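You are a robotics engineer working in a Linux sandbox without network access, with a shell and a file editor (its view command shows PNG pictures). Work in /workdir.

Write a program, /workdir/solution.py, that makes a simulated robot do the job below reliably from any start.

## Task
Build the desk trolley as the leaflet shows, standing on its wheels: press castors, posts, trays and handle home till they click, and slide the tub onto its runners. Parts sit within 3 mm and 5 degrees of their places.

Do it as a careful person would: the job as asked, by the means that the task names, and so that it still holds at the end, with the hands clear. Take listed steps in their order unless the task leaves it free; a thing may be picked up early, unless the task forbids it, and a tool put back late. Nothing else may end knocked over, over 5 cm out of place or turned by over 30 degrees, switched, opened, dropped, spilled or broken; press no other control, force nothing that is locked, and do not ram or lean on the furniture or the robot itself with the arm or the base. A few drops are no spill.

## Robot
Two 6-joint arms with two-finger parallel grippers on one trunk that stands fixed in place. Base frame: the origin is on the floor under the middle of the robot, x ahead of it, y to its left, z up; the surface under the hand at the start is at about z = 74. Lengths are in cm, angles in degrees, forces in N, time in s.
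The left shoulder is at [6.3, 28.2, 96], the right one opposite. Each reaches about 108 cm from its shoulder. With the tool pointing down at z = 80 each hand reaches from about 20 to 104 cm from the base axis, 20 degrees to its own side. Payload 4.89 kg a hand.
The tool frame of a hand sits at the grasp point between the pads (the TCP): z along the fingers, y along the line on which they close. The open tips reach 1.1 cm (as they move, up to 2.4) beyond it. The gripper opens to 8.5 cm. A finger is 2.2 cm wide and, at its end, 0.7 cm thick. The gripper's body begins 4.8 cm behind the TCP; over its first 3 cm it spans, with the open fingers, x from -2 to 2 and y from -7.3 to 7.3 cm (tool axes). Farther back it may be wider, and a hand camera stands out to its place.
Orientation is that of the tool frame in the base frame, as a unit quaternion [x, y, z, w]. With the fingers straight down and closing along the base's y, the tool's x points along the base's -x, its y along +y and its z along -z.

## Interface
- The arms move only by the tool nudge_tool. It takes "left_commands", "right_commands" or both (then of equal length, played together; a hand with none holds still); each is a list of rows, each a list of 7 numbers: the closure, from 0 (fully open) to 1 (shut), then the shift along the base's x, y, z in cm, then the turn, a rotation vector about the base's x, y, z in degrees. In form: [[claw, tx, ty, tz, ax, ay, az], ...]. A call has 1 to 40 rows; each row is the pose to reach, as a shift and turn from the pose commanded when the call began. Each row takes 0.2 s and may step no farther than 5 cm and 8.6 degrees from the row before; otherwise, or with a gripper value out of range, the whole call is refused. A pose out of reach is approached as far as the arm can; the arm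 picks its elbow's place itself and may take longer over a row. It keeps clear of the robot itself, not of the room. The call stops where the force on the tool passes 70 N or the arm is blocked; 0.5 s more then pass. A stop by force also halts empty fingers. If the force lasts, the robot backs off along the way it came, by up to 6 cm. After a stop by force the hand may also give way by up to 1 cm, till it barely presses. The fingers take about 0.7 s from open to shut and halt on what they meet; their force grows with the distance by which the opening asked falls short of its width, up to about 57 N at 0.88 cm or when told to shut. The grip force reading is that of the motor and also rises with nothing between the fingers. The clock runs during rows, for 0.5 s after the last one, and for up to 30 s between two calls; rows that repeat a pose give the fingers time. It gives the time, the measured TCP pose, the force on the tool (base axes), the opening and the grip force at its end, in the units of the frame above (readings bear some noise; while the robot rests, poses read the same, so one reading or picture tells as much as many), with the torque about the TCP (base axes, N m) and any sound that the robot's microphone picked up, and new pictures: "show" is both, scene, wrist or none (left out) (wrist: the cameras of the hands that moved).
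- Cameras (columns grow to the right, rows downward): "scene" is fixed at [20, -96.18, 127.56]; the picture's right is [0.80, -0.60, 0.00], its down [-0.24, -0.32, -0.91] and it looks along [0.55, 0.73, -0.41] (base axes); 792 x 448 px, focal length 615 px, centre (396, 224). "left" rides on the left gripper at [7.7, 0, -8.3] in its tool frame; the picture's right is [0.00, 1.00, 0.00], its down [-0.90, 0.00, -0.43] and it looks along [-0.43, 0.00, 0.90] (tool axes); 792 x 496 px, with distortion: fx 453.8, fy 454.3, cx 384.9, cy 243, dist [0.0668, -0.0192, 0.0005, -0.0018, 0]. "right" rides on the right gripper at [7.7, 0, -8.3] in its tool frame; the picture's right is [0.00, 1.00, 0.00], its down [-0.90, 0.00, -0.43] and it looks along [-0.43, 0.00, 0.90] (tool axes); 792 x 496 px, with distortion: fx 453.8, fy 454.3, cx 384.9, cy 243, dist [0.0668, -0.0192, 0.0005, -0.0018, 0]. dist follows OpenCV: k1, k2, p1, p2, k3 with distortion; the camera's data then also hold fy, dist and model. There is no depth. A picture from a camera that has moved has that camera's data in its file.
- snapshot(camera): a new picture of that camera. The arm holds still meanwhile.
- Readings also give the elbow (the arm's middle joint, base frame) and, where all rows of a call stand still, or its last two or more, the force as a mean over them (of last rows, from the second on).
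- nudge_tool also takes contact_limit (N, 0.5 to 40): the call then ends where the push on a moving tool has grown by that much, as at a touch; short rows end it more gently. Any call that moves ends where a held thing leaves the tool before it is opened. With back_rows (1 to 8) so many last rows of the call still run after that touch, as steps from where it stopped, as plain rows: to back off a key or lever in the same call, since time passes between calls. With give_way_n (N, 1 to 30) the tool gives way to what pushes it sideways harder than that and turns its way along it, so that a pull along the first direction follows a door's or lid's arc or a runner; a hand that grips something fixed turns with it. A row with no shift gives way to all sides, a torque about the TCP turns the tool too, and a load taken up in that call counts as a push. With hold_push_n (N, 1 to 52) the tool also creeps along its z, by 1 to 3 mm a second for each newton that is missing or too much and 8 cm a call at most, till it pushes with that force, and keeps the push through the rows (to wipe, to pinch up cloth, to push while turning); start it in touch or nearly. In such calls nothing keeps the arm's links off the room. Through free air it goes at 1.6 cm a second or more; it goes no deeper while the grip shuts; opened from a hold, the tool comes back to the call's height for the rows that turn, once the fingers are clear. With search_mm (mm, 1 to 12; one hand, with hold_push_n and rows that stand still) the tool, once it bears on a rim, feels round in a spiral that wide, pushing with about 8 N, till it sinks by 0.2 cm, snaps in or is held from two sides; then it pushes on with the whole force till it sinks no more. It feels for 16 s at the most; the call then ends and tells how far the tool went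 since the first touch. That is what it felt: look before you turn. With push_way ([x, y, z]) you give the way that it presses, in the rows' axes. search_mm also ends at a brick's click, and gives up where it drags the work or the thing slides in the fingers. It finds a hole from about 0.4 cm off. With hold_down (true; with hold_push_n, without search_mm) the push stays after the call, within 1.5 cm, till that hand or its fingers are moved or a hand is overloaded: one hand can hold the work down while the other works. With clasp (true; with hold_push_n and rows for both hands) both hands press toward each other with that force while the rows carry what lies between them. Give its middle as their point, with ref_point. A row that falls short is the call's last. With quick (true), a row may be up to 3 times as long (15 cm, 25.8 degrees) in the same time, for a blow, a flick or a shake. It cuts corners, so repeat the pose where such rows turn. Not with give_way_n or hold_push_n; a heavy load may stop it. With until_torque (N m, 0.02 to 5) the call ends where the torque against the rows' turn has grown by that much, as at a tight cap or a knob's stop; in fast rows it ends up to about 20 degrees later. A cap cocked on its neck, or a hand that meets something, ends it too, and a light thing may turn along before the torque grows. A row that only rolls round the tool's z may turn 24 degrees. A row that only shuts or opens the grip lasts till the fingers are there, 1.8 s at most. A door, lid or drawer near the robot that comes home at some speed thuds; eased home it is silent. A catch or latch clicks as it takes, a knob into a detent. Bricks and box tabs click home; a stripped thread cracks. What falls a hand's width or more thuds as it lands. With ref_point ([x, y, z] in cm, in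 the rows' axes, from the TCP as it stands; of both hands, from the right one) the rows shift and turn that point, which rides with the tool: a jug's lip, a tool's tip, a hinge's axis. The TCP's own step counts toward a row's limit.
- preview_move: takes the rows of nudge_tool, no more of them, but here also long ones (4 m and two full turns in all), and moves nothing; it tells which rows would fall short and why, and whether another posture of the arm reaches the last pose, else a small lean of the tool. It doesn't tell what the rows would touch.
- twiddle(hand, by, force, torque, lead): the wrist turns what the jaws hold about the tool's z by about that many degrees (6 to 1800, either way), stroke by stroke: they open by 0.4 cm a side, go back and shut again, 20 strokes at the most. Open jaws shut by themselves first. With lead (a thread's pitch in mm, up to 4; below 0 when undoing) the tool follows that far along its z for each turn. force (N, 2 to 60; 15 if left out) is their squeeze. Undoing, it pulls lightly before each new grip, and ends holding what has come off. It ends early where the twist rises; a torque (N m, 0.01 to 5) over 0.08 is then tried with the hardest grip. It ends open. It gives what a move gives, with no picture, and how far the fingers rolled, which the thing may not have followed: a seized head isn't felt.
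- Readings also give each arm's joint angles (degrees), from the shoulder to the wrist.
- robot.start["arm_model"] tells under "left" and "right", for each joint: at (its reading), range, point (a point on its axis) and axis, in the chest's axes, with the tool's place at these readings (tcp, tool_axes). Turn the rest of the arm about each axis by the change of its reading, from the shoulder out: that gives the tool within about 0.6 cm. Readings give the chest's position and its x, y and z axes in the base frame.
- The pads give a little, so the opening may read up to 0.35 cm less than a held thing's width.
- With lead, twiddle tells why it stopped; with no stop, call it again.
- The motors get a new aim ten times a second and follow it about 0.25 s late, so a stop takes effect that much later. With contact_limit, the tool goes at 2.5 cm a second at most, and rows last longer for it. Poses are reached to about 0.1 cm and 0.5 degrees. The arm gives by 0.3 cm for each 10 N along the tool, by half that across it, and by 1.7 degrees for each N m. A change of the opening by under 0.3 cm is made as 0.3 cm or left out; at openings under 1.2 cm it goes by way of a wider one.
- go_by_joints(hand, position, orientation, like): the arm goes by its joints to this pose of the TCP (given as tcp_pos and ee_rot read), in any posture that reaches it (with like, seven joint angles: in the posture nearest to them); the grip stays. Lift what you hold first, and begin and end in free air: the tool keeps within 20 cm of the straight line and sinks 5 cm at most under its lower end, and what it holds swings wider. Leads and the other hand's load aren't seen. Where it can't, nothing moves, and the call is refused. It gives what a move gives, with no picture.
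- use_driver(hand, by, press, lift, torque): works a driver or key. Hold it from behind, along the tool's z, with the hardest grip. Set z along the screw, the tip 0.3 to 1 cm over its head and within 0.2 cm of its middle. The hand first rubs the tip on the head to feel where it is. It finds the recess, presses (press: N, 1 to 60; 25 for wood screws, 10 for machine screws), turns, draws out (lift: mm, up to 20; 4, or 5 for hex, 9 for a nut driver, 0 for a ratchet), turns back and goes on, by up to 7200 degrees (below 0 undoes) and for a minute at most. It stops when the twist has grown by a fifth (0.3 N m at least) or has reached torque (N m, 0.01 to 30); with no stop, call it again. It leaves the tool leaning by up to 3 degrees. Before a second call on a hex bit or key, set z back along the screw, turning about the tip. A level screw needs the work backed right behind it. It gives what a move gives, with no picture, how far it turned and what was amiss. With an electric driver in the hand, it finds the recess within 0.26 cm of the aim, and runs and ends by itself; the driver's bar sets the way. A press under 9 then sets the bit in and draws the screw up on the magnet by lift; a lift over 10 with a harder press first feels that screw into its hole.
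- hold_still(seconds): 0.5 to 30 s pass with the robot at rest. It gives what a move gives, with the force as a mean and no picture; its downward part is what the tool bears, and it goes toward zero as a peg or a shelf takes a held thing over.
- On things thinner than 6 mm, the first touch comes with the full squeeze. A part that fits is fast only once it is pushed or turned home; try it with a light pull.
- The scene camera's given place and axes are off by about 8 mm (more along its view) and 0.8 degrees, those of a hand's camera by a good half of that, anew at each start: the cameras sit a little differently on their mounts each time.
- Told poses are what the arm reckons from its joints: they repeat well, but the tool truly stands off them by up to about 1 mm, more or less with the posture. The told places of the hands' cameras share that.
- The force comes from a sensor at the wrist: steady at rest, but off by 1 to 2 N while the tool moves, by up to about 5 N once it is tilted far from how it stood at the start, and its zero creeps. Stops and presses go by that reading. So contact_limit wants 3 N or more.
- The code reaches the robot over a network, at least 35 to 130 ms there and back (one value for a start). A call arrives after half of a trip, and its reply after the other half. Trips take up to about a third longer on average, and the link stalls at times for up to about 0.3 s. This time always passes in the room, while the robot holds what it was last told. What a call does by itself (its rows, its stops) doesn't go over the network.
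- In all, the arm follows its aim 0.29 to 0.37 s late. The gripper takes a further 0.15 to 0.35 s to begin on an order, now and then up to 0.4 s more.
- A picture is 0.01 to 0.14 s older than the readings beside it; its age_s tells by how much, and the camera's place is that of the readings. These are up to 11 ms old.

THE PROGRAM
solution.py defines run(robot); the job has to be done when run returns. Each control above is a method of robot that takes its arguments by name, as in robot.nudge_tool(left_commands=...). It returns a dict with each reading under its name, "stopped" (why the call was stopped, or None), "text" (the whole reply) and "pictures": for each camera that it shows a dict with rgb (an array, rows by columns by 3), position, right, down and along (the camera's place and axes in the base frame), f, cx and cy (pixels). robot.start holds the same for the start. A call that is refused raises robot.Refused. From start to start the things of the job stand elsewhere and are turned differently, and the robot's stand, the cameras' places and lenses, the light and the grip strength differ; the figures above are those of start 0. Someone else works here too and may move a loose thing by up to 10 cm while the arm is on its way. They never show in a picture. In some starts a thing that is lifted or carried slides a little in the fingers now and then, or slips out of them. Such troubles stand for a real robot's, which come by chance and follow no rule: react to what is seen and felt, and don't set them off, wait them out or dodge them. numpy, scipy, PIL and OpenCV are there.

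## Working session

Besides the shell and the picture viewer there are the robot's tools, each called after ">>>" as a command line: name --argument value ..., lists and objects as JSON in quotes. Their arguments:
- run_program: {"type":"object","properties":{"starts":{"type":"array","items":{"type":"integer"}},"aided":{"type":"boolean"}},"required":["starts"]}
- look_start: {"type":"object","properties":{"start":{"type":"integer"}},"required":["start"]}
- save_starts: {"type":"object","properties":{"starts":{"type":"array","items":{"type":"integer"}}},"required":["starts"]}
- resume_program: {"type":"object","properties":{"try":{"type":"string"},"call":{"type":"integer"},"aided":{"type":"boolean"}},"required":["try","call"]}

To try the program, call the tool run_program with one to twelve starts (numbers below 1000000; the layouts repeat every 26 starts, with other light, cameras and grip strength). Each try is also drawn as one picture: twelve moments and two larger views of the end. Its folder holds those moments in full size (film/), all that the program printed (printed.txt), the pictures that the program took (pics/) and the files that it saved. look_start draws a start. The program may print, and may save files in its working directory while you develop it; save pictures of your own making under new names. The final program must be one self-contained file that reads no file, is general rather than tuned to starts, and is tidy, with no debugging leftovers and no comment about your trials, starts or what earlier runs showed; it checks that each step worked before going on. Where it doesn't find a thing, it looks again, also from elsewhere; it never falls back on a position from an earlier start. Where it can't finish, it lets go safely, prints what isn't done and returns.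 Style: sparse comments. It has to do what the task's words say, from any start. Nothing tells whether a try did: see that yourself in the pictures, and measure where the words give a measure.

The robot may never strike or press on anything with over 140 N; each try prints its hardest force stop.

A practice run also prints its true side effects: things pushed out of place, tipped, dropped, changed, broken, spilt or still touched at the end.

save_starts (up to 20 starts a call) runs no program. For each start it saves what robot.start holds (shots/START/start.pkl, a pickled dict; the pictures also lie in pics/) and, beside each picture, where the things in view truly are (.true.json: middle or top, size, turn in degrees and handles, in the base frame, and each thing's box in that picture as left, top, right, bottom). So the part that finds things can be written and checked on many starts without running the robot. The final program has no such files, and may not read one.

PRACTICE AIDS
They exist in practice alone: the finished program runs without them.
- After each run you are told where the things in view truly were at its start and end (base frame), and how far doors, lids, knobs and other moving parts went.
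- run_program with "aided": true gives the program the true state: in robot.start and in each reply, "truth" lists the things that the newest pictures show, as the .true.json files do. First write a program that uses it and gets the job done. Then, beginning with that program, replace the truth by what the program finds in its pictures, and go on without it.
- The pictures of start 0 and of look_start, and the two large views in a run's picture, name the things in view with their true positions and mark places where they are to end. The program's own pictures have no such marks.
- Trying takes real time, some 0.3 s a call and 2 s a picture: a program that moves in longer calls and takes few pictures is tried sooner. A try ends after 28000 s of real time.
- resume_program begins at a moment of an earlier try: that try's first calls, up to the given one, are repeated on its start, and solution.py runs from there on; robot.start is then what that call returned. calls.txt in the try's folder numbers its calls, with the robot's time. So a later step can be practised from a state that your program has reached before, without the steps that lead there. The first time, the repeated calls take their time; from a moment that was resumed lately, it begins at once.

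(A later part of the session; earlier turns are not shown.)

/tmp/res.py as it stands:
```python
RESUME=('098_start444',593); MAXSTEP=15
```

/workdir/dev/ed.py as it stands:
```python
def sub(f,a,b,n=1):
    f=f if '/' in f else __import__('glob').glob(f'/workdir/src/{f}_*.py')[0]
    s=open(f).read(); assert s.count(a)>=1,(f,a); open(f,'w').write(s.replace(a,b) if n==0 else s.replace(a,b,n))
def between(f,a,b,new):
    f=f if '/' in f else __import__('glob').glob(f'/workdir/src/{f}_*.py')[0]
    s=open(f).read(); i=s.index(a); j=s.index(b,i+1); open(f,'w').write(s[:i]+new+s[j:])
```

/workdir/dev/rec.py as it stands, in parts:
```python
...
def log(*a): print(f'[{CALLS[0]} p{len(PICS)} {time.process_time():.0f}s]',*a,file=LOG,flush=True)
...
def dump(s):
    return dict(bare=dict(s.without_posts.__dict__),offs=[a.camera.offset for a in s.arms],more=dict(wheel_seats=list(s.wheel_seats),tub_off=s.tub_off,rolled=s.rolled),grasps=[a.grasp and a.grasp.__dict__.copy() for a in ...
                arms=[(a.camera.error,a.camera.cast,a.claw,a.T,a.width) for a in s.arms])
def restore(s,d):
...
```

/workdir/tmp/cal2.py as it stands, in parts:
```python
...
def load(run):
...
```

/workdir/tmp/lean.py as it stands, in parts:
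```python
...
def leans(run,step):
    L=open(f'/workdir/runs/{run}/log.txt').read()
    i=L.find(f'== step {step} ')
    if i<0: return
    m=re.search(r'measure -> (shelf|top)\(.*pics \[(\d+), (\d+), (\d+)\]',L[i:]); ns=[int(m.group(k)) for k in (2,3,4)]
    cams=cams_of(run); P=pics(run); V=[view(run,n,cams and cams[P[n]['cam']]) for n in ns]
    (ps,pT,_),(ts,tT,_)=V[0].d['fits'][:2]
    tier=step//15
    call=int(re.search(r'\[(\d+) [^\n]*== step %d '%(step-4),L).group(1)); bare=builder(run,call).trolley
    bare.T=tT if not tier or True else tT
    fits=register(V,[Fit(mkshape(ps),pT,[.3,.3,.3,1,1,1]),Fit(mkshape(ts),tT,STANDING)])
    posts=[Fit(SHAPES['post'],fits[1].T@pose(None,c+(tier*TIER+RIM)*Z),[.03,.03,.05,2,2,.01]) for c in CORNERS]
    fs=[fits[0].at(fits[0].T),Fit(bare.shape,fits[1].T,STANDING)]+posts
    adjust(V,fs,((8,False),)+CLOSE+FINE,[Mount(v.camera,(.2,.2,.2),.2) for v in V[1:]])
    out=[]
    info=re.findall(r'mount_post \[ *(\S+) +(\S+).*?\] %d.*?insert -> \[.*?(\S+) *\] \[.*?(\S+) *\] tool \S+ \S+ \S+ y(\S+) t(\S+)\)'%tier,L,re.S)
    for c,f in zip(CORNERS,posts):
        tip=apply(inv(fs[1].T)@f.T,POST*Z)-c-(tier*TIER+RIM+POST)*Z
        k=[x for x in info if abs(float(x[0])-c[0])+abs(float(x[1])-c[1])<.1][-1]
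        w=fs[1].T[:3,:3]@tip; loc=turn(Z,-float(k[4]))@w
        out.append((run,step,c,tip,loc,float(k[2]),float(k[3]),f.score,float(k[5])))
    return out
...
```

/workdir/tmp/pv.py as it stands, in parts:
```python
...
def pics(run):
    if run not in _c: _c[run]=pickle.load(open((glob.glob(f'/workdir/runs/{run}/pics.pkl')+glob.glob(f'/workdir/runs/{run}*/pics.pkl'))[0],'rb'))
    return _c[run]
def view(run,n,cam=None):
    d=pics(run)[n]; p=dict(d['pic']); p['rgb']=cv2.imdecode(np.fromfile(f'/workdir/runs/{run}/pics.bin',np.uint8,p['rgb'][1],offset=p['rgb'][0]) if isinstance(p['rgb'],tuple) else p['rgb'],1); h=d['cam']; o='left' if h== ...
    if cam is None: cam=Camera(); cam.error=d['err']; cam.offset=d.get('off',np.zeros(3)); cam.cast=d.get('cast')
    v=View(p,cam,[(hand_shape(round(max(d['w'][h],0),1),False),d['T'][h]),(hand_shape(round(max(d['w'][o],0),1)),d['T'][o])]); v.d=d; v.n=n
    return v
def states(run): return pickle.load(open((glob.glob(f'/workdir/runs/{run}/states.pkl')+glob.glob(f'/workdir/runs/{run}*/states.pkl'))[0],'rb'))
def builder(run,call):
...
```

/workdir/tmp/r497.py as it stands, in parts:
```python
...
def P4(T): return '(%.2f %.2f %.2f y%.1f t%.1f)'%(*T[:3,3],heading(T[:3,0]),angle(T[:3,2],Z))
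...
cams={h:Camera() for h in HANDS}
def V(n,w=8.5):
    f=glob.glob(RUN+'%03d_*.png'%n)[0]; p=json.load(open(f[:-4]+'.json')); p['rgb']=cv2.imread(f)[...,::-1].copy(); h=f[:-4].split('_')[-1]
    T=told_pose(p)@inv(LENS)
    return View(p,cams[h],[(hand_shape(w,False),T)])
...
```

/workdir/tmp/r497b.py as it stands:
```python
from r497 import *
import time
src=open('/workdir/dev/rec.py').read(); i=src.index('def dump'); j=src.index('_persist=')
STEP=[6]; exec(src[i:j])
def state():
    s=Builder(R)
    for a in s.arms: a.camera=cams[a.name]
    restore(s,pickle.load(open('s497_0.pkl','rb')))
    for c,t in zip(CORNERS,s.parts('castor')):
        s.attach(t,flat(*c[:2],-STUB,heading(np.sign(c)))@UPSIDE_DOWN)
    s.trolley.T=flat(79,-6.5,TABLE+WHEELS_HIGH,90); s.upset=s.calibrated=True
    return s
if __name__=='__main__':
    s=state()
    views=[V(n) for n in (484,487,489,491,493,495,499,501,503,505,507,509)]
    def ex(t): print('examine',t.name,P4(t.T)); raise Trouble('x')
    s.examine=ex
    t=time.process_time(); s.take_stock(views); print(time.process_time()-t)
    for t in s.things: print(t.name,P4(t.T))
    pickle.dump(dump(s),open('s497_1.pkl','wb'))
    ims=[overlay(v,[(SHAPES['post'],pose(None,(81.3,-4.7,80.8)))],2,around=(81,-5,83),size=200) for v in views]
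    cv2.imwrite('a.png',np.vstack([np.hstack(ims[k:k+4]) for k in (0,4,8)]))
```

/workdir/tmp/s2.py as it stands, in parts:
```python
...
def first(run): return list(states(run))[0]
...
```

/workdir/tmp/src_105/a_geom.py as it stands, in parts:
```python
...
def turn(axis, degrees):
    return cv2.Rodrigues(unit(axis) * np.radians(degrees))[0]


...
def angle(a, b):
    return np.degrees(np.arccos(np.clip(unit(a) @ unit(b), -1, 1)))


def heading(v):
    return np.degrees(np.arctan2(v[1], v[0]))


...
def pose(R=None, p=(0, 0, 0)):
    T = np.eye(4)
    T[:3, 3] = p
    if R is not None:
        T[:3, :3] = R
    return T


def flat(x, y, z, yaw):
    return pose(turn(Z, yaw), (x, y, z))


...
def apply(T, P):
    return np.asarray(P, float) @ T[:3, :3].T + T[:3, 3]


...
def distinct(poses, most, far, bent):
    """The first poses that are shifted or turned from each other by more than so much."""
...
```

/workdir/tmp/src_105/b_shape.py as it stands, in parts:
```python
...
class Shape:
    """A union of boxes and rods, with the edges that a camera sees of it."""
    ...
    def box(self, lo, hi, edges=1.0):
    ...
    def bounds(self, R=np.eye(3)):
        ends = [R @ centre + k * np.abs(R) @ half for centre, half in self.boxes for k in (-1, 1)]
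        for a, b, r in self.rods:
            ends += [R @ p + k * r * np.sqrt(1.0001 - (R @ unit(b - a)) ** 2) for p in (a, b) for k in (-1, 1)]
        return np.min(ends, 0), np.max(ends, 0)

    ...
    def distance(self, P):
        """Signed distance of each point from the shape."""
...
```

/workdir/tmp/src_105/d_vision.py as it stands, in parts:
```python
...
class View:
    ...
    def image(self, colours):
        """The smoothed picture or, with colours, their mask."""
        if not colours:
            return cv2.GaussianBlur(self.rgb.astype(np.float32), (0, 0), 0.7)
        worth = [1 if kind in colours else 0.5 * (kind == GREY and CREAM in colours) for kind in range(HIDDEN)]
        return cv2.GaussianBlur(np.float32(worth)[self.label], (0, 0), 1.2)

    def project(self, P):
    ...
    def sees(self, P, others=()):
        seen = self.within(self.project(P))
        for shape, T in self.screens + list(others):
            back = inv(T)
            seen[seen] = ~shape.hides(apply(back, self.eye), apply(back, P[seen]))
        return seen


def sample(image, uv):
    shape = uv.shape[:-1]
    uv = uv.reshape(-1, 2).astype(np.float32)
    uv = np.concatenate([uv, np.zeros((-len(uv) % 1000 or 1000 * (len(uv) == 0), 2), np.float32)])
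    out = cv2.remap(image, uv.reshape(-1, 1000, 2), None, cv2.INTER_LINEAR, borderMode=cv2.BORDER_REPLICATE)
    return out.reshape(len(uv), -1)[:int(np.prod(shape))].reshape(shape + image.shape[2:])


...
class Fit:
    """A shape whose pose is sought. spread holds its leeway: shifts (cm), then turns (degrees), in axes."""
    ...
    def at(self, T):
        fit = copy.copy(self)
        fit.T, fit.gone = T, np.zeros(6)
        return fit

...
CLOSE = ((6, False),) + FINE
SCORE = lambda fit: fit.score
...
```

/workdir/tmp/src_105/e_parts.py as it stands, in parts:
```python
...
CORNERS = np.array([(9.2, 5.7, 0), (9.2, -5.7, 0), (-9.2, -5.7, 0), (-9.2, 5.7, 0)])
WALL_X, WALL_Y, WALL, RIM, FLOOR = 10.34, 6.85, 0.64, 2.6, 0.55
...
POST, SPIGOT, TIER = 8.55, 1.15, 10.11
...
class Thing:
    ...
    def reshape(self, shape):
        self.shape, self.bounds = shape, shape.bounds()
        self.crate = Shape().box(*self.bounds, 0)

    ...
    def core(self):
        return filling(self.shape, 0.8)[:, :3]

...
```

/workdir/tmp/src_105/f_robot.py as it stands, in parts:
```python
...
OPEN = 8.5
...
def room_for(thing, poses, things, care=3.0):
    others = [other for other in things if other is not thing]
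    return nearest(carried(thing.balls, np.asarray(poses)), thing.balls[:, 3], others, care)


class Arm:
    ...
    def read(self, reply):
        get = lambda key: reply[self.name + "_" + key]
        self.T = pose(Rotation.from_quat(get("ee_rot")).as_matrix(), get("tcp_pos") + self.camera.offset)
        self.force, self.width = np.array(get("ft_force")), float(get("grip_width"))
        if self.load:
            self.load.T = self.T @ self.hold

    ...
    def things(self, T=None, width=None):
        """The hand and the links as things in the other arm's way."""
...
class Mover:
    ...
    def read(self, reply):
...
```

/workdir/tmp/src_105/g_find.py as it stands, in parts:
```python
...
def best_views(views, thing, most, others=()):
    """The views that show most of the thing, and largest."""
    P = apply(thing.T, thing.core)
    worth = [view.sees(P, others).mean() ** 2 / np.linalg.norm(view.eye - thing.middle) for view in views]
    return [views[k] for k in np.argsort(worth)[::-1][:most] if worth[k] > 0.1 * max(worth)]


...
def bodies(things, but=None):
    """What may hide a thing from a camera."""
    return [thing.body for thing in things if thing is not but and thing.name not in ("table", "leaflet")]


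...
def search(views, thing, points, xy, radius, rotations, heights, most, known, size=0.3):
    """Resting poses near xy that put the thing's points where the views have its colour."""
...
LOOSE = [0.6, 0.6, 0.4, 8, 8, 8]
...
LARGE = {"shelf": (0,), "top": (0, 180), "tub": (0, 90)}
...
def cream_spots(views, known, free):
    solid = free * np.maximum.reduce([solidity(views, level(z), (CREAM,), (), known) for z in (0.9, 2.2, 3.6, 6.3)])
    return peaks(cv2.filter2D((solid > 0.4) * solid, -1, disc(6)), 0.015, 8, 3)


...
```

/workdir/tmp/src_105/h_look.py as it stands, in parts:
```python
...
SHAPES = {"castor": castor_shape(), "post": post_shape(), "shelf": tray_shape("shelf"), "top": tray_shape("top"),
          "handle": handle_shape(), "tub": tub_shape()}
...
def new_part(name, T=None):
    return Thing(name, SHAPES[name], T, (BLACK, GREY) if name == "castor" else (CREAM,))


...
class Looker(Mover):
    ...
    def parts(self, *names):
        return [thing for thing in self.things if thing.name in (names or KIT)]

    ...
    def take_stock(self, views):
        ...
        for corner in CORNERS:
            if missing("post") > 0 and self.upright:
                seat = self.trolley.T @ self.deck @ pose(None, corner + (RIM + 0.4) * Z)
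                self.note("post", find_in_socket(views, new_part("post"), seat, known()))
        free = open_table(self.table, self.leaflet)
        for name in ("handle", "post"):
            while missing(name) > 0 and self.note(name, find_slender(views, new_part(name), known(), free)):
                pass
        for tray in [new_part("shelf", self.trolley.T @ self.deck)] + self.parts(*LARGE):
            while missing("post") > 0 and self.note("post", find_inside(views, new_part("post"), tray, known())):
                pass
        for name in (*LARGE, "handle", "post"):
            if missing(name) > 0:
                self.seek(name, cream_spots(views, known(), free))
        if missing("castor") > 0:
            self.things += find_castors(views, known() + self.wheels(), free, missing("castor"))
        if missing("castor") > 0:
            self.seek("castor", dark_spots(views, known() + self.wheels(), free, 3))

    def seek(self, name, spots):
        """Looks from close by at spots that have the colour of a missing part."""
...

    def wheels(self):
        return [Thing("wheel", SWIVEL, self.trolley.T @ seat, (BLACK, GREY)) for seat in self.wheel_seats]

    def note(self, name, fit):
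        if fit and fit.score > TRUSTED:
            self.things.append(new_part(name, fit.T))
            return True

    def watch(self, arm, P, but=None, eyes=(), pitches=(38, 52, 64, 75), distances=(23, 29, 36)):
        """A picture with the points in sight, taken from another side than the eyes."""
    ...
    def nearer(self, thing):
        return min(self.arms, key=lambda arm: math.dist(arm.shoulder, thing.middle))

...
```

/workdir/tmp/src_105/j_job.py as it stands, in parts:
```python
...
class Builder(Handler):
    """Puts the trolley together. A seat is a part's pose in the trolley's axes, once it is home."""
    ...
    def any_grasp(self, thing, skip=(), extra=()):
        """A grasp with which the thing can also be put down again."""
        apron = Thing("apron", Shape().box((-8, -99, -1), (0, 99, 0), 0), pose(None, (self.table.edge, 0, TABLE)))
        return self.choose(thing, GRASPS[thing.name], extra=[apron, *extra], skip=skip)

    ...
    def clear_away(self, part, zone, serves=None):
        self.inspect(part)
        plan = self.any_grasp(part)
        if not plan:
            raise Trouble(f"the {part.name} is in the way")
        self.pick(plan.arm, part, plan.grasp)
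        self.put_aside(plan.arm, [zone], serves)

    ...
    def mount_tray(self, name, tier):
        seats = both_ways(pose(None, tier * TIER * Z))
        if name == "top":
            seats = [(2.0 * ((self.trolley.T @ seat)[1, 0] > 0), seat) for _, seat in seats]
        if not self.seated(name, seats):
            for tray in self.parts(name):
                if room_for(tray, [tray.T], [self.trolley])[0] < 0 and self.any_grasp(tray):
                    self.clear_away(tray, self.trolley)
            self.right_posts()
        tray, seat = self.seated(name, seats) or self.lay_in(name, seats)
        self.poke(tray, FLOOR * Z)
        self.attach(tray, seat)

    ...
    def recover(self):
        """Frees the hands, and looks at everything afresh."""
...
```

View /workdir/tmp/a.png

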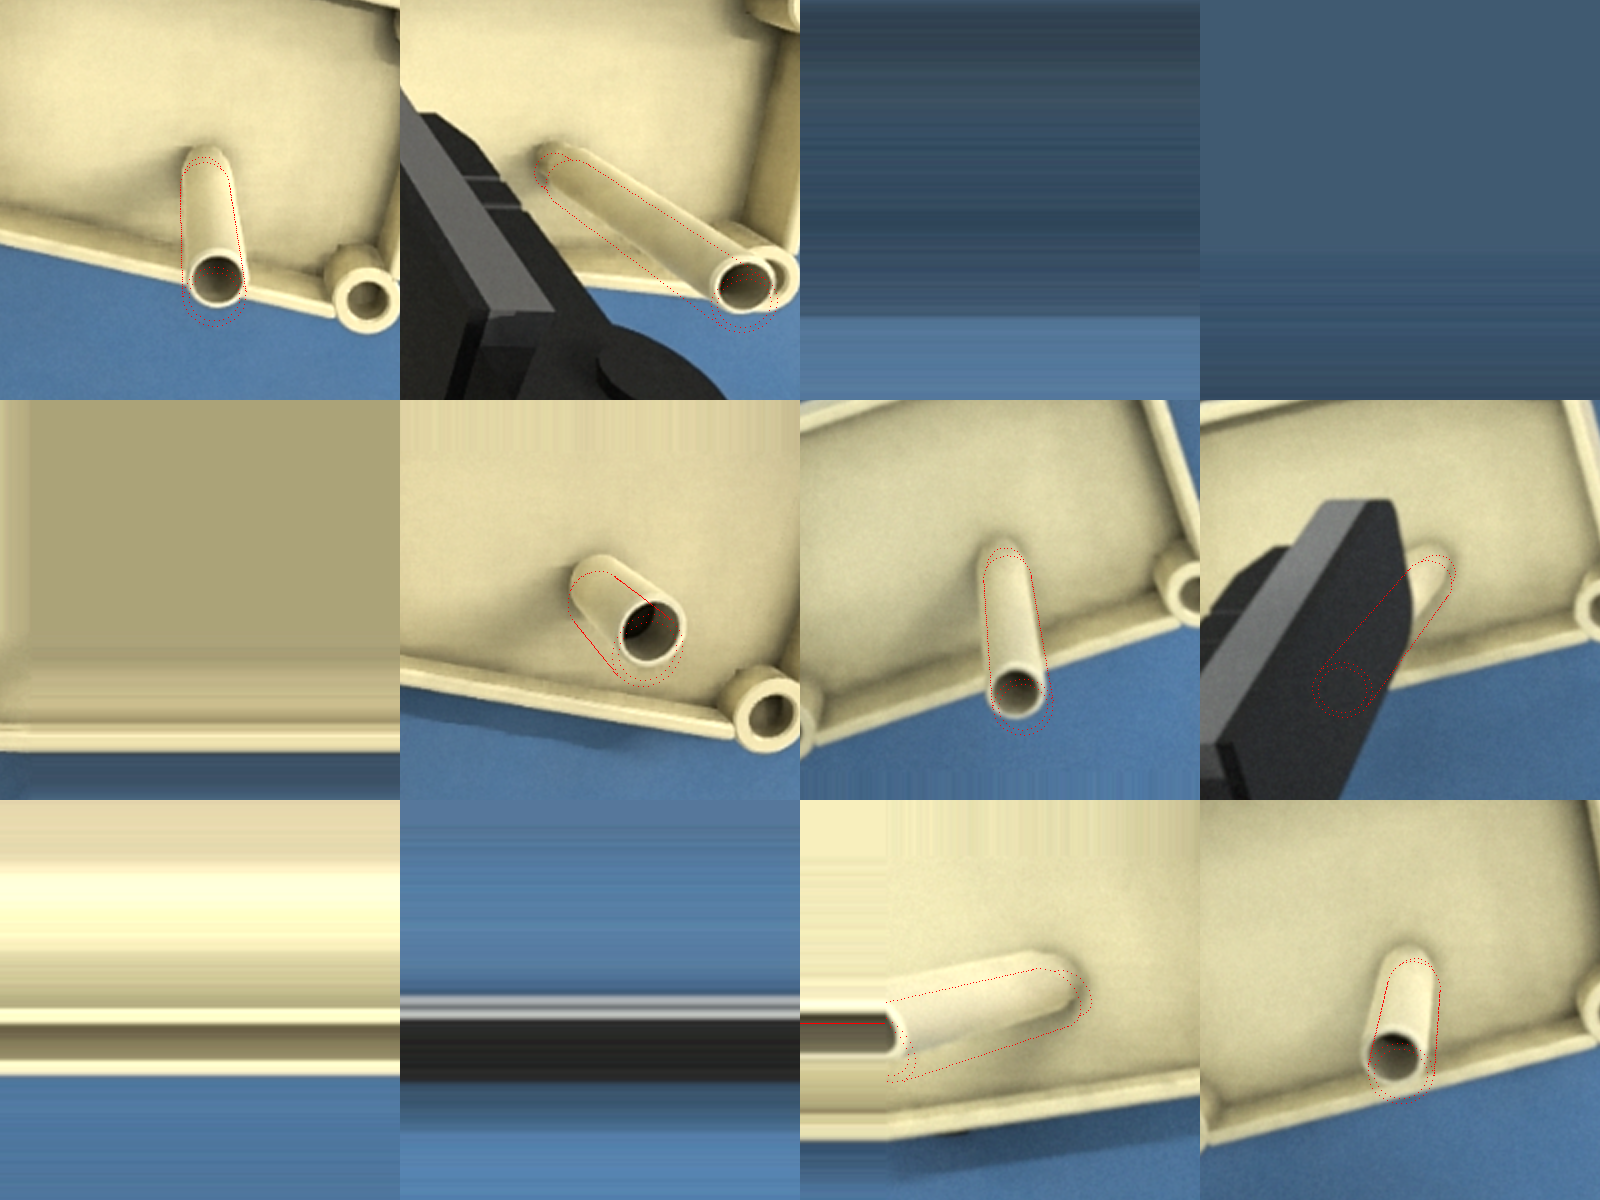

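```bash
cd /workdir
PYTHONPATH=dev python3 - <<'E'
from ed import *
between('g','def twin_edges','def find_in_socket','''def mesh(x, y):
    return np.moveaxis(np.mgrid[-x:x + 0.01:0.1, -y:y + 0.01:0.1], 0, -1)


def brightness(views, floor, grid, height, others):
    """For each view: how light it is at the points of a grid over a floor, and which of them it sees."""
    P = apply(floor, np.dstack([grid, np.full(grid.shape[:2], height)])).reshape(-1, 3)
    seen = np.reshape([view.sees(P, others) for view in views], (-1, *grid.shape[:2]))
    return np.log([sample(view.image(None), view.project(P)).mean(1) + 4 for view in views]).reshape(seen.shape), seen


def twin_edges(views, floor, grid, others):
    """Poses over a floor that have an edge on both sides of their x axis, a post's width apart; the clearest first."""
    found = []
    for height in (1.0, 2.0, 3.0):
        light, seen = brightness(views, floor, grid, height, others)
        slopes = np.stack(np.gradient(light, axis=(1, 2)), -1)
        for yaw in range(0, 180, 4):
            axes = turn(Z, yaw)[:2, :2]
            edge = (np.minimum(np.abs(slopes @ axes[:, 1]) / 0.05, 1) * seen).sum(0) / (seen.sum(0) + 0.7)
            along, aside = np.moveaxis(mesh(4.5, 4.5) @ axes, 2, 0)
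            lines = [(np.abs(along) < 4.2) & (np.abs(aside - by) < 0.12) for by in (-1.06, 0, 1.06)]
            left, middle, right = (cv2.filter2D(edge, -1, line / line.sum(), borderType=cv2.BORDER_CONSTANT)
                                   for line in lines)
            merit = np.sqrt(np.abs(left * right)) - 0.7 * middle
            found.append((merit.max(), floor @ flat(*grid.reshape(-1, 2)[merit.argmax()], height, yaw)))
    return distinct([T for _, T in sorted(found, key=lambda pair: -pair[0])], 3, 1.5, 15)


def dark_bores(views, floor, grid, others):
    """Poses at which a post may stand on a floor, as its top shows a dark hole in a light ring."""
    light, seen = brightness(views, floor, grid, SPIGOT + POST, others)
    r = np.linalg.norm(mesh(1, 1), axis=2)
    ring, hole = (k / k.sum() for k in (np.abs(r - 0.9) < 0.08, np.abs(r - 0.5) < 0.2))
    contrast = np.clip([cv2.filter2D(k, -1, ring - hole) for k in light], -0.4, 0.4)
    merit = ((contrast * seen).sum(0) / (seen.sum(0) + 0.7)).ravel()
    best = [k for k in np.argsort(-merit)[:200] if merit[k] > 0.15]
    return distinct([floor @ flat(*grid.reshape(-1, 2)[k], SPIGOT, 0) for k in best], 2, 1.5, 15)


def find_inside(views, post, tray, known):
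    """A post that lies or stands in a tray or the tub, whose colour it shares."""
    floor = flat(*tray.T[:2, 3], tray.T[2, 3] + FLOOR * (tray.T[2, 2] > 0), heading(tray.T[:3, 0]))
    others, size = bodies(known), tray.bounds[1][:2] - 1.2
    views = best_views(views, Thing("floor", Shape().box((*-size, 1), (*size, 2)), floor), 4, others)
    if not views:
        return None
    fit = Fit(post.shape, floor, LOOSE, pivot=np.mean(post.bounds, 0))
    lying = [T @ flat(0, 0, 0, end) @ pose(turn(Y, 90), -fit.pivot[2] * X)
             for T in twin_edges(views, floor, mesh(*size), others) for end in (0, 180)]
    fits = [refit(views, fit.at(T), others, CLOSE) for T in lying + dark_bores(views, floor, mesh(*size), others)]
    clear = lambda fit: min(thing.distance(apply(fit.T, post.core)).min() for thing in known) > 0.4
    return max((fit for fit in fits if fit.score > 0.7 and clear(fit)), key=SCORE, default=None)


''')
E
cat dev/ed.py; grep -n "def distinct" -A12 src/a_geom.py; sed -n 296,352p src/g_find.py | tail -12
cd tmp; cat > r497c.py <<'E'
from r497b import *
s=Builder(R)
for a in s.arms: a.camera=cams[a.name]
restore(s,pickle.load(open('s497_1.pkl','rb')))
views=[V(n) for n in (484,487,489,491,493,495,499,501,503,505,507,509)]
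_refit=refit
import r497
G=r497.__dict__
def refit(*a,**k):
    f=_refit(*a,**k); print('   ',P4(a[1].T),'->',P4(f.T),round(f.score,2)); return f
G['refit']=refit
for tray in [new_part('shelf',s.trolley.T@s.deck)]+s.parts(*LARGE):
    t=time.process_time(); f=find_inside(views,new_part('post'),tray,s.things[1:]); print(tray.name,f and (P4(f.T),f.score),time.process_time()-t)
E
python3 r497c.py
```

```text
def sub(f,a,b,n=1):
    f=f if '/' in f else __import__('glob').glob(f'/workdir/src/{f}_*.py')[0]
    s=open(f).read(); assert s.count(a)>=1,(f,a); open(f,'w').write(s.replace(a,b) if n==0 else s.replace(a,b,n))
def between(f,a,b,new):
    f=f if '/' in f else __import__('glob').glob(f'/workdir/src/{f}_*.py')[0]
    s=open(f).read(); i=s.index(a); j=s.index(b,i+1); open(f,'w').write(s[:i]+new+s[j:])
103:def distinct(poses, most, far, bent):
104-    """The first poses that are shifted or turned from each other by more than so much."""
105-    chosen = []
106-    for T in poses:
107-        if all((np.array(apart(T, other)) > (far, bent)).any() for other in chosen):
108-            chosen.append(T)
109-        if len(chosen) >= most:
110-            break
111-    return chosen
112-
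113-
114-def straight(A, B, step):
115-    """Poses from after A up to B."""
    floor = flat(*tray.T[:2, 3], tray.T[2, 3] + FLOOR * (tray.T[2, 2] > 0), heading(tray.T[:3, 0]))
    others, size = bodies(known), tray.bounds[1][:2] - 1.2
    views = best_views(views, Thing("floor", Shape().box((*-size, 1), (*size, 2)), floor), 4, others)
    if not views:
        return None
    fit = Fit(post.shape, floor, LOOSE, pivot=np.mean(post.bounds, 0))
    lying = [T @ flat(0, 0, 0, end) @ pose(turn(Y, 90), -fit.pivot[2] * X)
             for T in twin_edges(views, floor, mesh(*size), others) for end in (0, 180)]
    fits = [refit(views, fit.at(T), others, CLOSE) for T in lying + dark_bores(views, floor, mesh(*size), others)]
    clear = lambda fit: min(thing.distance(apply(fit.T, post.core)).min() for thing in known) > 0.4
    return max((fit for fit in fits if fit.score > 0.7 and clear(fit)), key=SCORE, default=None)

    (73.97 -4.85 80.69 y94.5 t90.0) -> (73.20 -4.81 81.81 y-69.4 t97.0) 0.32
    (73.39 2.53 80.69 y-85.5 t90.0) -> (73.21 2.67 81.20 y-97.1 t86.3) 0.35
    (83.93 -15.02 81.69 y170.5 t90.0) -> (84.16 -15.49 81.43 y-147.5 t87.5) 0.21
    (76.63 -13.80 81.69 y-9.5 t90.0) -> (76.91 -14.95 81.95 y158.8 t97.6) 0.28
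    (73.99 -8.27 80.69 y-93.5 t90.0) -> (73.28 -8.35 81.54 y159.7 t91.4) 0.3
    (73.54 -15.66 80.69 y86.5 t90.0) -> (73.33 -15.86 81.25 y167.5 t87.2) 0.3
    (80.61 -4.91 80.84 y90.5 t0.0) -> (80.70 -4.79 80.68 y90.3 t0.4) 0.77
    (79.36 1.68 80.84 y90.5 t0.0) -> (78.83 2.93 80.65 y88.2 t8.4) 0.35
shelf ('(80.70 -4.79 80.68 y90.3 t0.4)', np.float64(0.7736756693642504)) 3.0202981870000003
    (89.24 37.92 75.55 y45.4 t90.0) -> (88.98 38.76 75.02 y-148.9 t90.9) 0.29
    (94.44 43.19 75.55 y-134.6 t90.0) -> (94.53 43.79 75.69 y36.8 t96.9) 0.31
    (100.82 35.84 76.55 y-150.6 t90.0) -> (101.34 36.00 76.07 y-97.5 t85.4) 0.26
    (94.37 32.21 76.55 y29.4 t90.0) -> (95.52 31.14 76.39 y141.9 t91.3) 0.3
    (86.97 35.79 75.55 y-142.6 t90.0) -> (86.25 36.36 74.92 y-140.8 t85.9) 0.32
    (81.09 31.30 75.55 y37.4 t90.0) -> (81.01 31.14 75.54 y-143.4 t92.9) 0.35
    (96.47 35.30 75.70 y41.4 t0.0) -> (96.41 35.29 75.67 y41.3 t0.2) 0.2
shelf None 2.5938334000000003
    (84.14 -40.38 76.67 y79.2 t90.0) -> (83.31 -40.04 76.33 y46.5 t86.2) 0.35
    (85.53 -33.11 76.67 y-100.8 t90.0) -> (85.29 -33.77 76.67 y7.5 t92.4) 0.34
    (92.21 -45.87 77.67 y-16.8 t90.0) -> (91.94 -46.33 77.57 y-114.2 t91.3) 0.3
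    (99.30 -48.01 77.67 y163.2 t90.0) -> (99.25 -48.64 77.32 y175.6 t87.6) 0.3
    (91.69 -36.74 76.67 y155.2 t90.0) -> (91.80 -35.64 76.70 y-19.5 t100.9) 0.3
    (84.97 -33.64 76.67 y-24.8 t90.0) -> (84.39 -33.14 76.40 y28.9 t86.5) 0.33
    (95.75 -45.58 76.82 y-16.8 t0.0) -> (95.10 -46.94 76.65 y-18.6 t11.3) 0.36
top None 2.558639986
    (73.76 -46.46 77.58 y171.7 t90.0) -> (72.63 -45.54 77.42 y127.2 t86.9) 0.64
    (66.43 -45.40 77.58 y-8.3 t90.0) -> (65.93 -44.87 77.74 y-102.5 t90.1) 0.53
    (65.43 -54.47 77.58 y83.7 t90.0) -> (65.90 -55.05 76.75 y-163.3 t92.4) 0.39
    (66.24 -47.12 77.58 y-96.3 t90.0) -> (66.66 -47.65 77.02 y-96.7 t87.1) 0.45
    (66.91 -46.19 75.58 y-100.3 t90.0) -> (66.74 -46.63 74.88 y-80.2 t88.7) 0.54
    (65.59 -53.48 75.58 y79.7 t90.0) -> (65.99 -53.99 75.60 y-16.3 t91.2) 0.44
    (74.93 -48.58 75.73 y83.7 t0.0) -> (76.12 -49.21 75.73 y86.5 t15.6) 0.41
    (74.63 -51.36 75.73 y83.7 t0.0) -> (75.82 -52.25 75.65 y78.9 t15.5) 0.32
tub None 1.6032845260000013
```

```bash
cd /workdir; PYTHONPATH=dev python3 - <<'E'
from ed import *
sub('g','''    return max((fit for fit in fits if fit.score > 0.7 and clear(fit)), key=SCORE, default=None)''',
'''    plain = lambda fit: fit.score > (0.55 if fit.T[2, 2] > 0.99 else 0.7)
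    return max((fit for fit in fits if plain(fit) and clear(fit)), key=SCORE, default=None)''')
sub('h','''        for tray in [new_part("shelf", self.trolley.T @ self.deck)] + self.parts(*LARGE):
            while missing("post") > 0 and self.note("post", find_inside(views, new_part("post"), tray, known())):
                pass
        for name in (*LARGE, "handle", "post"):
            if missing(name) > 0:
                self.seek(name, cream_spots(views, known(), free))
''','''        basins = [new_part("shelf", self.trolley.T @ self.deck)] + self.parts(*LARGE)
        for tray in basins:
            while missing("post") > 0 and self.note("post", find_inside(views, new_part("post"), tray, known())):
                pass
        for name in (*LARGE, "handle", "post"):
            if missing(name) > 0:
                self.seek(name, cream_spots(views, known(), free))
        for tray in basins:
            if missing("post") > 0:
                self.look_into(tray)
''')
sub('h','''    def wheels(self):''','''    def look_into(self, tray):
        """Seeks a post in a tray from close by."""
        arm, views, P = self.nearer(tray), [], apply(tray.T, 0.6 * CORNERS + RIM * Z)
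        with contextlib.suppress(Trouble):
            for _ in range(4):
                views.append(self.watch(arm, P, None, [view.eye for view in views], (10, 22, 35), (33, 38)))
        self.note("post", find_inside(views, new_part("post"), tray, self.things[1:]))

    def wheels(self):''')
sub('j','''            for tray in self.parts(name):
                if room_for(tray, [tray.T], [self.trolley])[0] < 0 and self.any_grasp(tray):
                    self.clear_away(tray, self.trolley)
''','''            for part in self.parts(name, "post"):
                if room_for(part, [part.T], [self.trolley])[0] < 0.3 and self.any_grasp(part):
                    self.clear_away(part, self.trolley)
''')
E
cat tmp/pv.py | head -30; ls runs | wc -l; grep -l "take_stock" runs/*/log.txt | wc -l; grep -h "slipped" runs/*/log.txt | grep '!!' | sed 's/.*!! [a-z_]* //; s/ pics.*//' | sort | uniq -c
```

```text
#!/usr/bin/env python3
"""pv.py RUN n n n [-k zoom] [-c cols] [-raw] [-z size]: logged pictures with their fits -> tmp/a.png"""
import sys; sys.path.insert(0,'/workdir/tmp')
from dv import *
load_src('abcdefghij',globals())
def P4(T): return '(%.2f %.2f %.2f y%.1f t%.1f)'%(*T[:3,3],heading(T[:3,0]),angle(T[:3,2],Z))
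def mkshape(d):
    s=Shape(); s.__dict__.update(d); s.tubes=[t if len(t)==6 else (*t,np.zeros(3)) for t in s.tubes]; return s
_c={}
def pics(run):
    if run not in _c: _c[run]=pickle.load(open((glob.glob(f'/workdir/runs/{run}/pics.pkl')+glob.glob(f'/workdir/runs/{run}*/pics.pkl'))[0],'rb'))
    return _c[run]
def view(run,n,cam=None):
    d=pics(run)[n]; p=dict(d['pic']); p['rgb']=cv2.imdecode(np.fromfile(f'/workdir/runs/{run}/pics.bin',np.uint8,p['rgb'][1],offset=p['rgb'][0]) if isinstance(p['rgb'],tuple) else p['rgb'],1); h=d['cam']; o='left' if h=='right' else 'right'
    if cam is None: cam=Camera(); cam.error=d['err']; cam.offset=d.get('off',np.zeros(3)); cam.cast=d.get('cast')
    v=View(p,cam,[(hand_shape(round(max(d['w'][h],0),1),False),d['T'][h]),(hand_shape(round(max(d['w'][o],0),1)),d['T'][o])]); v.d=d; v.n=n
    return v
def states(run): return pickle.load(open((glob.glob(f'/workdir/runs/{run}/states.pkl')+glob.glob(f'/workdir/runs/{run}*/states.pkl'))[0],'rb'))
def builder(run,call):
    class R: pass
    d=pickle.load(open(f'/workdir/tmp/states/{run}.pkl','rb')) if call is None else states(run)[call]
    s=Builder.__new__(Builder); s.left,s.right=s.arms=[Arm(h) for h in HANDS]; s.random=np.random.default_rng(1); s.snapped=False
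    s.wanted=dict(d['wanted']); s.things=[]
    for t in d['things']:
        th=Thing(t['name'],mkshape(t['shape'])); th.__dict__.update({k:v for k,v in t.items() if k!='shape'}); s.things.append(th)
    s.table,s.leaflet,s.trolley=s.things[:3]; s.holders=s.parts('holder'); s.wheel_seats=[]; s.scatter=3.0; s.calibrated=True; s.upset=False; s.tub_off=0; s.unloaded=np.zeros(3); s.__dict__.update(d.get('more',{})); s.tub=(s.parts('hanging tub') or [None])[0]
    for a,o in zip(s.arms,d.get('offs',[])): a.camera.offset=o
    for a,(e,c,claw,T,w) in zip(s.arms,d['arms']): a.camera.error,a.camera.cast,a.claw,a.T,a.aim,a.width=e,c,claw,T,T,w
    return s
if __name__=='__main__':
375
287
     14 the base slipped out of the fingers
     61 the castor slipped out of the fingers
     30 the handle slipped out of the fingers
    108 the post slipped out of the fingers
     28 the shelf slipped out of the fingers
     25 the top slipped out of the fingers
     22 the tub slipped out of the fingers
```

```bash
cd /workdir/tmp; cat > fp.py <<'E'
from pv import *
import re,time
runs=[r.split('/')[-2] for r in sorted(glob.glob('/workdir/runs/*/log.txt')) if 'post slipped' in open(r).read() and os.path.exists(r[:-7]+'pics.bin') and os.path.getsize(r[:-7]+'pics.bin')>1e6]
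print(len(runs))
for run in runs[::-1][:30]:
    L=open(f'/workdir/runs/{run}/log.txt').read().split('\n')
    k=next(i for i,l in enumerate(L) if 'post slipped' in l)
    try:
        a=next(l for l in L[k:] if '] recover' in l); b=next(l for l in L[k:] if 'take_stock ->' in l)
    except StopIteration: continue
    p0,p1=(int(re.search(r' p(\d+) ',l).group(1)) for l in (a,b)); call=int(a[1:].split()[0])
    try:
        st=states(run); c=max(c for c in st if isinstance(c,int) and c<=call); s=builder(run,c)
        views=[view(run,n) for n in range(p0,p0+12)]
    except Exception as e: print(run,'skip',repr(e)[:50]); continue
    d=pics(run)[min(p1,len(pics(run))-1)]
    known=[]
    for n,T in d['things'][1:]:
        if n=='base': s.trolley.T=T; known.append(s.trolley)
        elif n in SHAPES: known.append(new_part(n,T))
    out=[]
    for tray in [new_part('shelf',s.trolley.T@s.deck)]+[t for t in known if t.name in LARGE]:
        floor=flat(*tray.T[:2,3],tray.T[2,3]+FLOOR,heading(tray.T[:3,0])); others,size=bodies(known),tray.bounds[1][:2]-1.2
        vs=best_views(views,Thing('floor',Shape().box((*-size,1),(*size,2)),floor),4,others)
        if not vs: continue
        fit=Fit(SHAPES['post'],floor,LOOSE,pivot=SHAPES['post'].middle)
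        for T in dark_bores(vs,floor,mesh(*size),others):
            f=refit(vs,fit.at(T),others,CLOSE); cl=min(t.distance(apply(f.T,new_part('post').core)).min() for t in known)
            if f.score>0.42: out.append('%s %.2f t%.0f cl%.1f'%(tray.name,f.score,angle(f.T[:3,2],Z),cl))
    print(run,out,flush=True)
E
timeout 550 python3 fp.py
```

```text
26
099_start462 ['tub 0.48 t2 cl0.0']
099_start459 []
098_start449 []
098_start448 []
092_start15 ['shelf 0.81 t0 cl0.4']
081_start410 []
080_start409 []
080_start406 ['tub 0.44 t16 cl-0.0', 'tub 0.44 t15 cl-0.1']
080_start403 []
080_start398 ['shelf 0.43 t2 cl-0.8']
077_start391 []
077_start389 ['shelf 0.43 t10 cl-0.9', 'tub 0.43 t6 cl0.2']
076_start375 []
072_start365 []
068_start337 []
068_start335 []
068_start333 []
068_start330 ['tub 0.44 t15 cl-0.0']
068_start328 ['tub 0.50 t15 cl-0.1', 'tub 0.48 t15 cl0.0']
068_start325 []
068_start324 []
068_start323 []
068_start317 []
068_start315 []
068_start314 ['tub 0.43 t12 cl0.1']
068_start312 []
```

```bash
cd /workdir; grep -n -A14 "post slipped" runs/092_start15/log.txt | cut -c1-330 | head -60; cat runs/092_start15/printed.txt | head
```

```text
67:[434 p38 26s] !! insert the post slipped out of the fingers pics [37] scores [0.82]
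68-[434 p38 26s] recover
69-[469 p53 45s] !! examine the post is not where it was pics [51, 50, 52] scores [0.18]
70-[469 p53 45s]    take_stock -> base(78.53 -12.11 79.07 y-89.8 t0.1) shelf(96.59 29.18 74.02 y52.9 t0.1) top(91.88 -49.89 75.10 y-15.9 t0.0) tub(70.27 -52.62 74.03 y97.4 t0.0) handle(88.31 14.88 76.51 y-117.7 t133.2) 3 7
71-[469 p53 45s] mount_post [9.2 5.7 0. ] 0
72-[478 p54 45s]    approach -> right post(74.57 19.97 75.84 y-0.6 t0.3) G(w2.0 o3.6 c0.17) tool (74.51 19.89 83.14 y-75.6 t159.7) pics [53] scores [0.82]
73-[480 p54 45s]    close -> 1.99
74-[488 p56 46s]    measure -> post(83.99 -21.23 84.90 y30.0 t0.4) base(78.49 -12.09 79.07 y-89.8 t0.1) hold [ 2.33 -0.01  6.97]  pics [54, 55] scores [0.69, 0.87]
75-[492 p56 46s]    dip [0.11 0.08 0.82] [-0.4  0.  10.9]
76-[492 p56 46s]    insert -> [0.11 0.08 0.82] [-0.4  0.  10.9] tool (84.48 -21.32 89.83 y-44.0 t159.8)
77-[497 p56 46s]    heard: snap
78-[497 p56 46s]    relax (84.55 -21.37 88.99 y-43.8 t159.9) [-0.4  0.2 27.5] True
79-[500 p56 46s] == step 7 wall 616
80-[500 p56 46s] end
the castor slipped out of the fingers
the post slipped out of the fingers
```

```bash
cd /workdir; PYTHONPATH=dev python3 - <<'E'
from ed import *
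sub('g','''    clear = lambda fit: min(thing.distance(apply(fit.T, post.core)).min() for thing in known) > 0.4
''','''    shaft = post.core[post.core[:, 2] > 0]
    clear = lambda fit: min(thing.distance(apply(fit.T, shaft)).min() for thing in known) > 0.4
''')
E
cd tmp; python3 pv.py 092_start15 38 43 44 49 -raw 2>&1 | tail -2; python3 - <<'E'
from pv import *
st=states('092_start15'); print([(c,d['step']) for c,d in st.items() if isinstance(c,int)])
E
head -12 ../runs/092_start15/log.txt | cut -c1-200; tail -3 ../runs/092_start15/calls.txt
```

```text
[(216, 4), (332, 5), (421, 6), (500, 7)]
[216 p0 1s] == step 4 wall 215
[216 p0 1s] mount_castor [ 9.2 -5.7  0. ]
[224 p3 5s]    examine -> castor(69.47 -21.40 74.83 y-69.8 t66.6) pics [1, 0, 2] scores [0.78]
[233 p4 6s]    approach -> left castor(69.46 -21.37 74.79 y-70.7 t66.3) G(w3.1 o4.6 c1.40) tool (70.32 -21.41 77.64 y29.1 t138.9) pics [3] scores [0.8]
[235 p4 6s]    close -> 3.35
[236 p4 6s] put_aside left
[236 p4 7s] set_down left (65.22 -21.58 74.79 y-25.7 t66.3)
[238 p4 7s]    STOP row 13 (left hand): touch; the  [65.91, -20.98, 77.51] [0.3, 0.0, -0.8]
[238 p4 7s]    relax (65.89 -20.95 77.64 y73.8 t139.0) [ 0.3  0.  -0.8] False
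[250 p7 10s]    examine -> castor(65.35 -21.63 74.85 y-24.9 t66.8) pics [5, 6, 4] scores [0.74]
[257 p8 10s]    approach -> left castor(65.32 -21.68 74.82 y-22.7 t67.3) G(w3.1 o4.6 c1.00) tool (66.67 -19.66 77.07 y64.8 t163.3) pics [7] scores [0.8]
[259 p8 10s]    close -> 3.31
498 945.7 s nudge_tool
499 947.5 s nudge_tool
500 949.0 s nudge_tool
```

View /workdir/tmp/a.png

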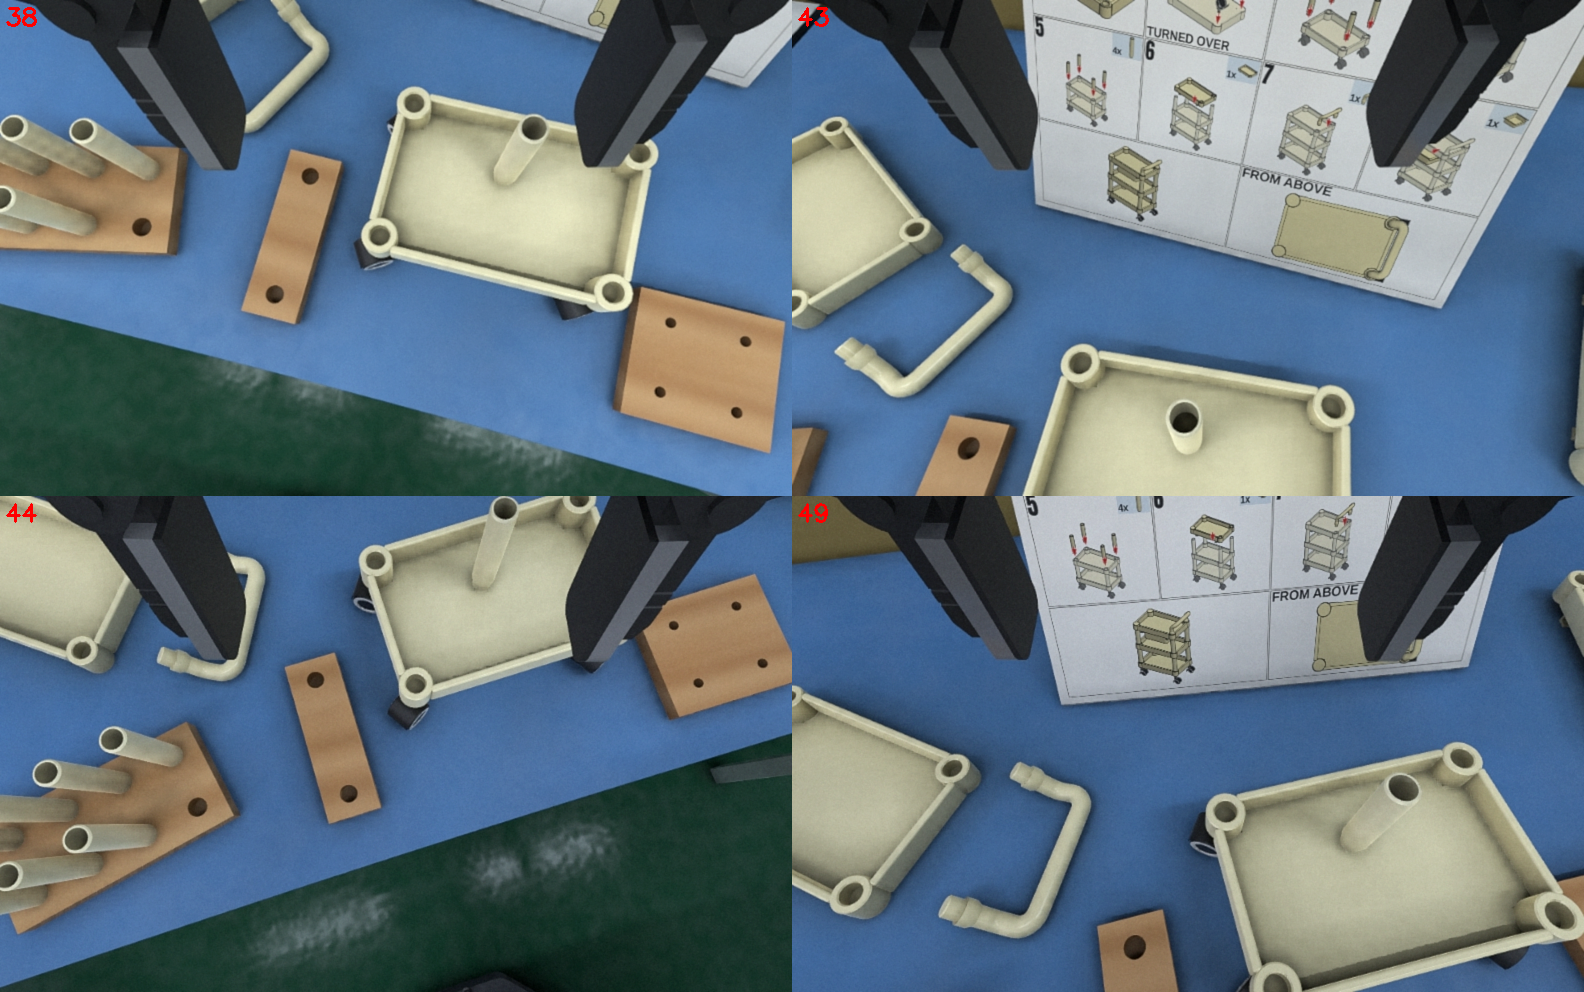

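```bash
cd /workdir; sed -n 140,215p src/f_robot.py; python3 - <<'E'
import pickle,sys
d=pickle.load(open('tmp/s497_1.pkl','rb')); d['step']=6
pickle.dump({436:d},open('runs/105_start497/states.pkl','wb'))
E
cat > dev/fresh.py <<'E'
_cal2=Builder.calibrate
def calibrate(self):
    _cal2(self); self.read(self.robot.start)
    for a in self.arms: a.aim=a.T; a.claw=float(np.clip(1-a.width/OPEN,0,1))
    self.recover()
Builder.calibrate=calibrate
E
echo "RESUME=('105_start497',436); MAXSTEP=7" > /tmp/res.py; dev/b.sh dev/rec.py /tmp/res.py dev/fresh.py
```

```text
                    break
                rows.append(row)
            try:
                reply = self.robot.nudge_tool(**{arm.name + "_commands": np.array(rows).tolist()}, **options)
            except self.robot.Refused as refusal:
                raise Trouble(f"a move was refused: {refusal}")
            aim, poses = poses[len(rows) - 1], poses[len(rows):]
            arm.read(reply)
            arm.short = "out of reach" in reply["text"] and max(apart(arm.T, aim)) > 0.8
            stopped = reply["stopped"] or arm.short and "out of reach"
            arm.aim = arm.T if stopped else aim
            self.read(reply)
            if stopped:
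                return stopped

    def slide(self, arm, T, step=3.0, touch=None):
        """Straight to T. With touch, only till the push has grown by so much; tells whether it got there."""
        options = {"contact_limit": touch} if touch else {}
        for _ in range(3):
            stopped = self.follow(arm, [*course(arm.side, arm.aim, T, step), T], **options)
            if not stopped or "left the tool" not in stopped:
                break
        return not stopped

    def shift(self, arm, by, step=3.0, touch=None):
        return self.slide(arm, shifted(arm.aim, by), step, touch)

    def settle(self, arm, goal, touch=None):
        """In free air: to goal as the joints read it. Tells whether the hand is there."""
        for _ in range(3):
            far, bent = apart(arm.T, goal)
            arm.aim = arm.T
            if far < 0.04 and bent < 0.2:
                return True
            if not self.slide(arm, goal, 1.5, touch if far > 0.3 else None):
                return False
        far, bent = apart(arm.T, goal)
        return far < 0.2 and bent < 1.0

    def relax(self, arm):
        """Takes the push off without moving."""
        self.slide(arm, arm.T)

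    def spread(self, arm, width):
        claw = float(np.clip(1 - width / OPEN, 0, 1))
        if claw != arm.claw:
            arm.claw = claw
            for _ in range(4):
                before = arm.width
                if "force" in (self.follow(arm, [arm.aim] * 3) or ""):
                    raise Trouble("the fingers met something")
                if abs(arm.width - before) < 0.05 or abs(arm.width - width) < 0.15:
                    break

    def around(self, arm, skip=()):
        """The things in an arm's way; skip may name the other arm too."""
        other = self.other(arm)
        return [thing for thing in self.things if thing not in skip] + ([] if other in skip else other.things())

    def clearance(self, arm, poses, things=None, width=None, care=3.0, anyway=False):
        """For each pose, how near the arm comes to the things; -99 if out of reach. With no width: as it is now."""
        poses, things = np.asarray(poses), self.around(arm) if things is None else things
        q = joints(arm.side, poses)
        corners = skeleton(arm.side, q)[1]
        good = (leeway(q) >= 0) & (off_itself(poses, corners) > 0) | anyway
        result = np.full(len(poses), -99.0)
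        balls = filling(hand_shape(arm.gap if width is None else width), 0.3)
        if arm.load and width is None:
            balls = np.vstack([balls, np.column_stack([apply(arm.hold, arm.load.balls[:, :3]), arm.load.balls[:, 3]])])
        if good.any():
            P = np.concatenate([carried(balls, poses[good]), LINK_BALLS @ corners[good]], 1)
            r = np.concatenate([balls[:, 3], LINK_RADII[LINK]])
            result[good] = nearest(P, r, [thing for thing in things if thing is not arm.load], care)
        return result

    def drawn_in(self, arm, T):
```

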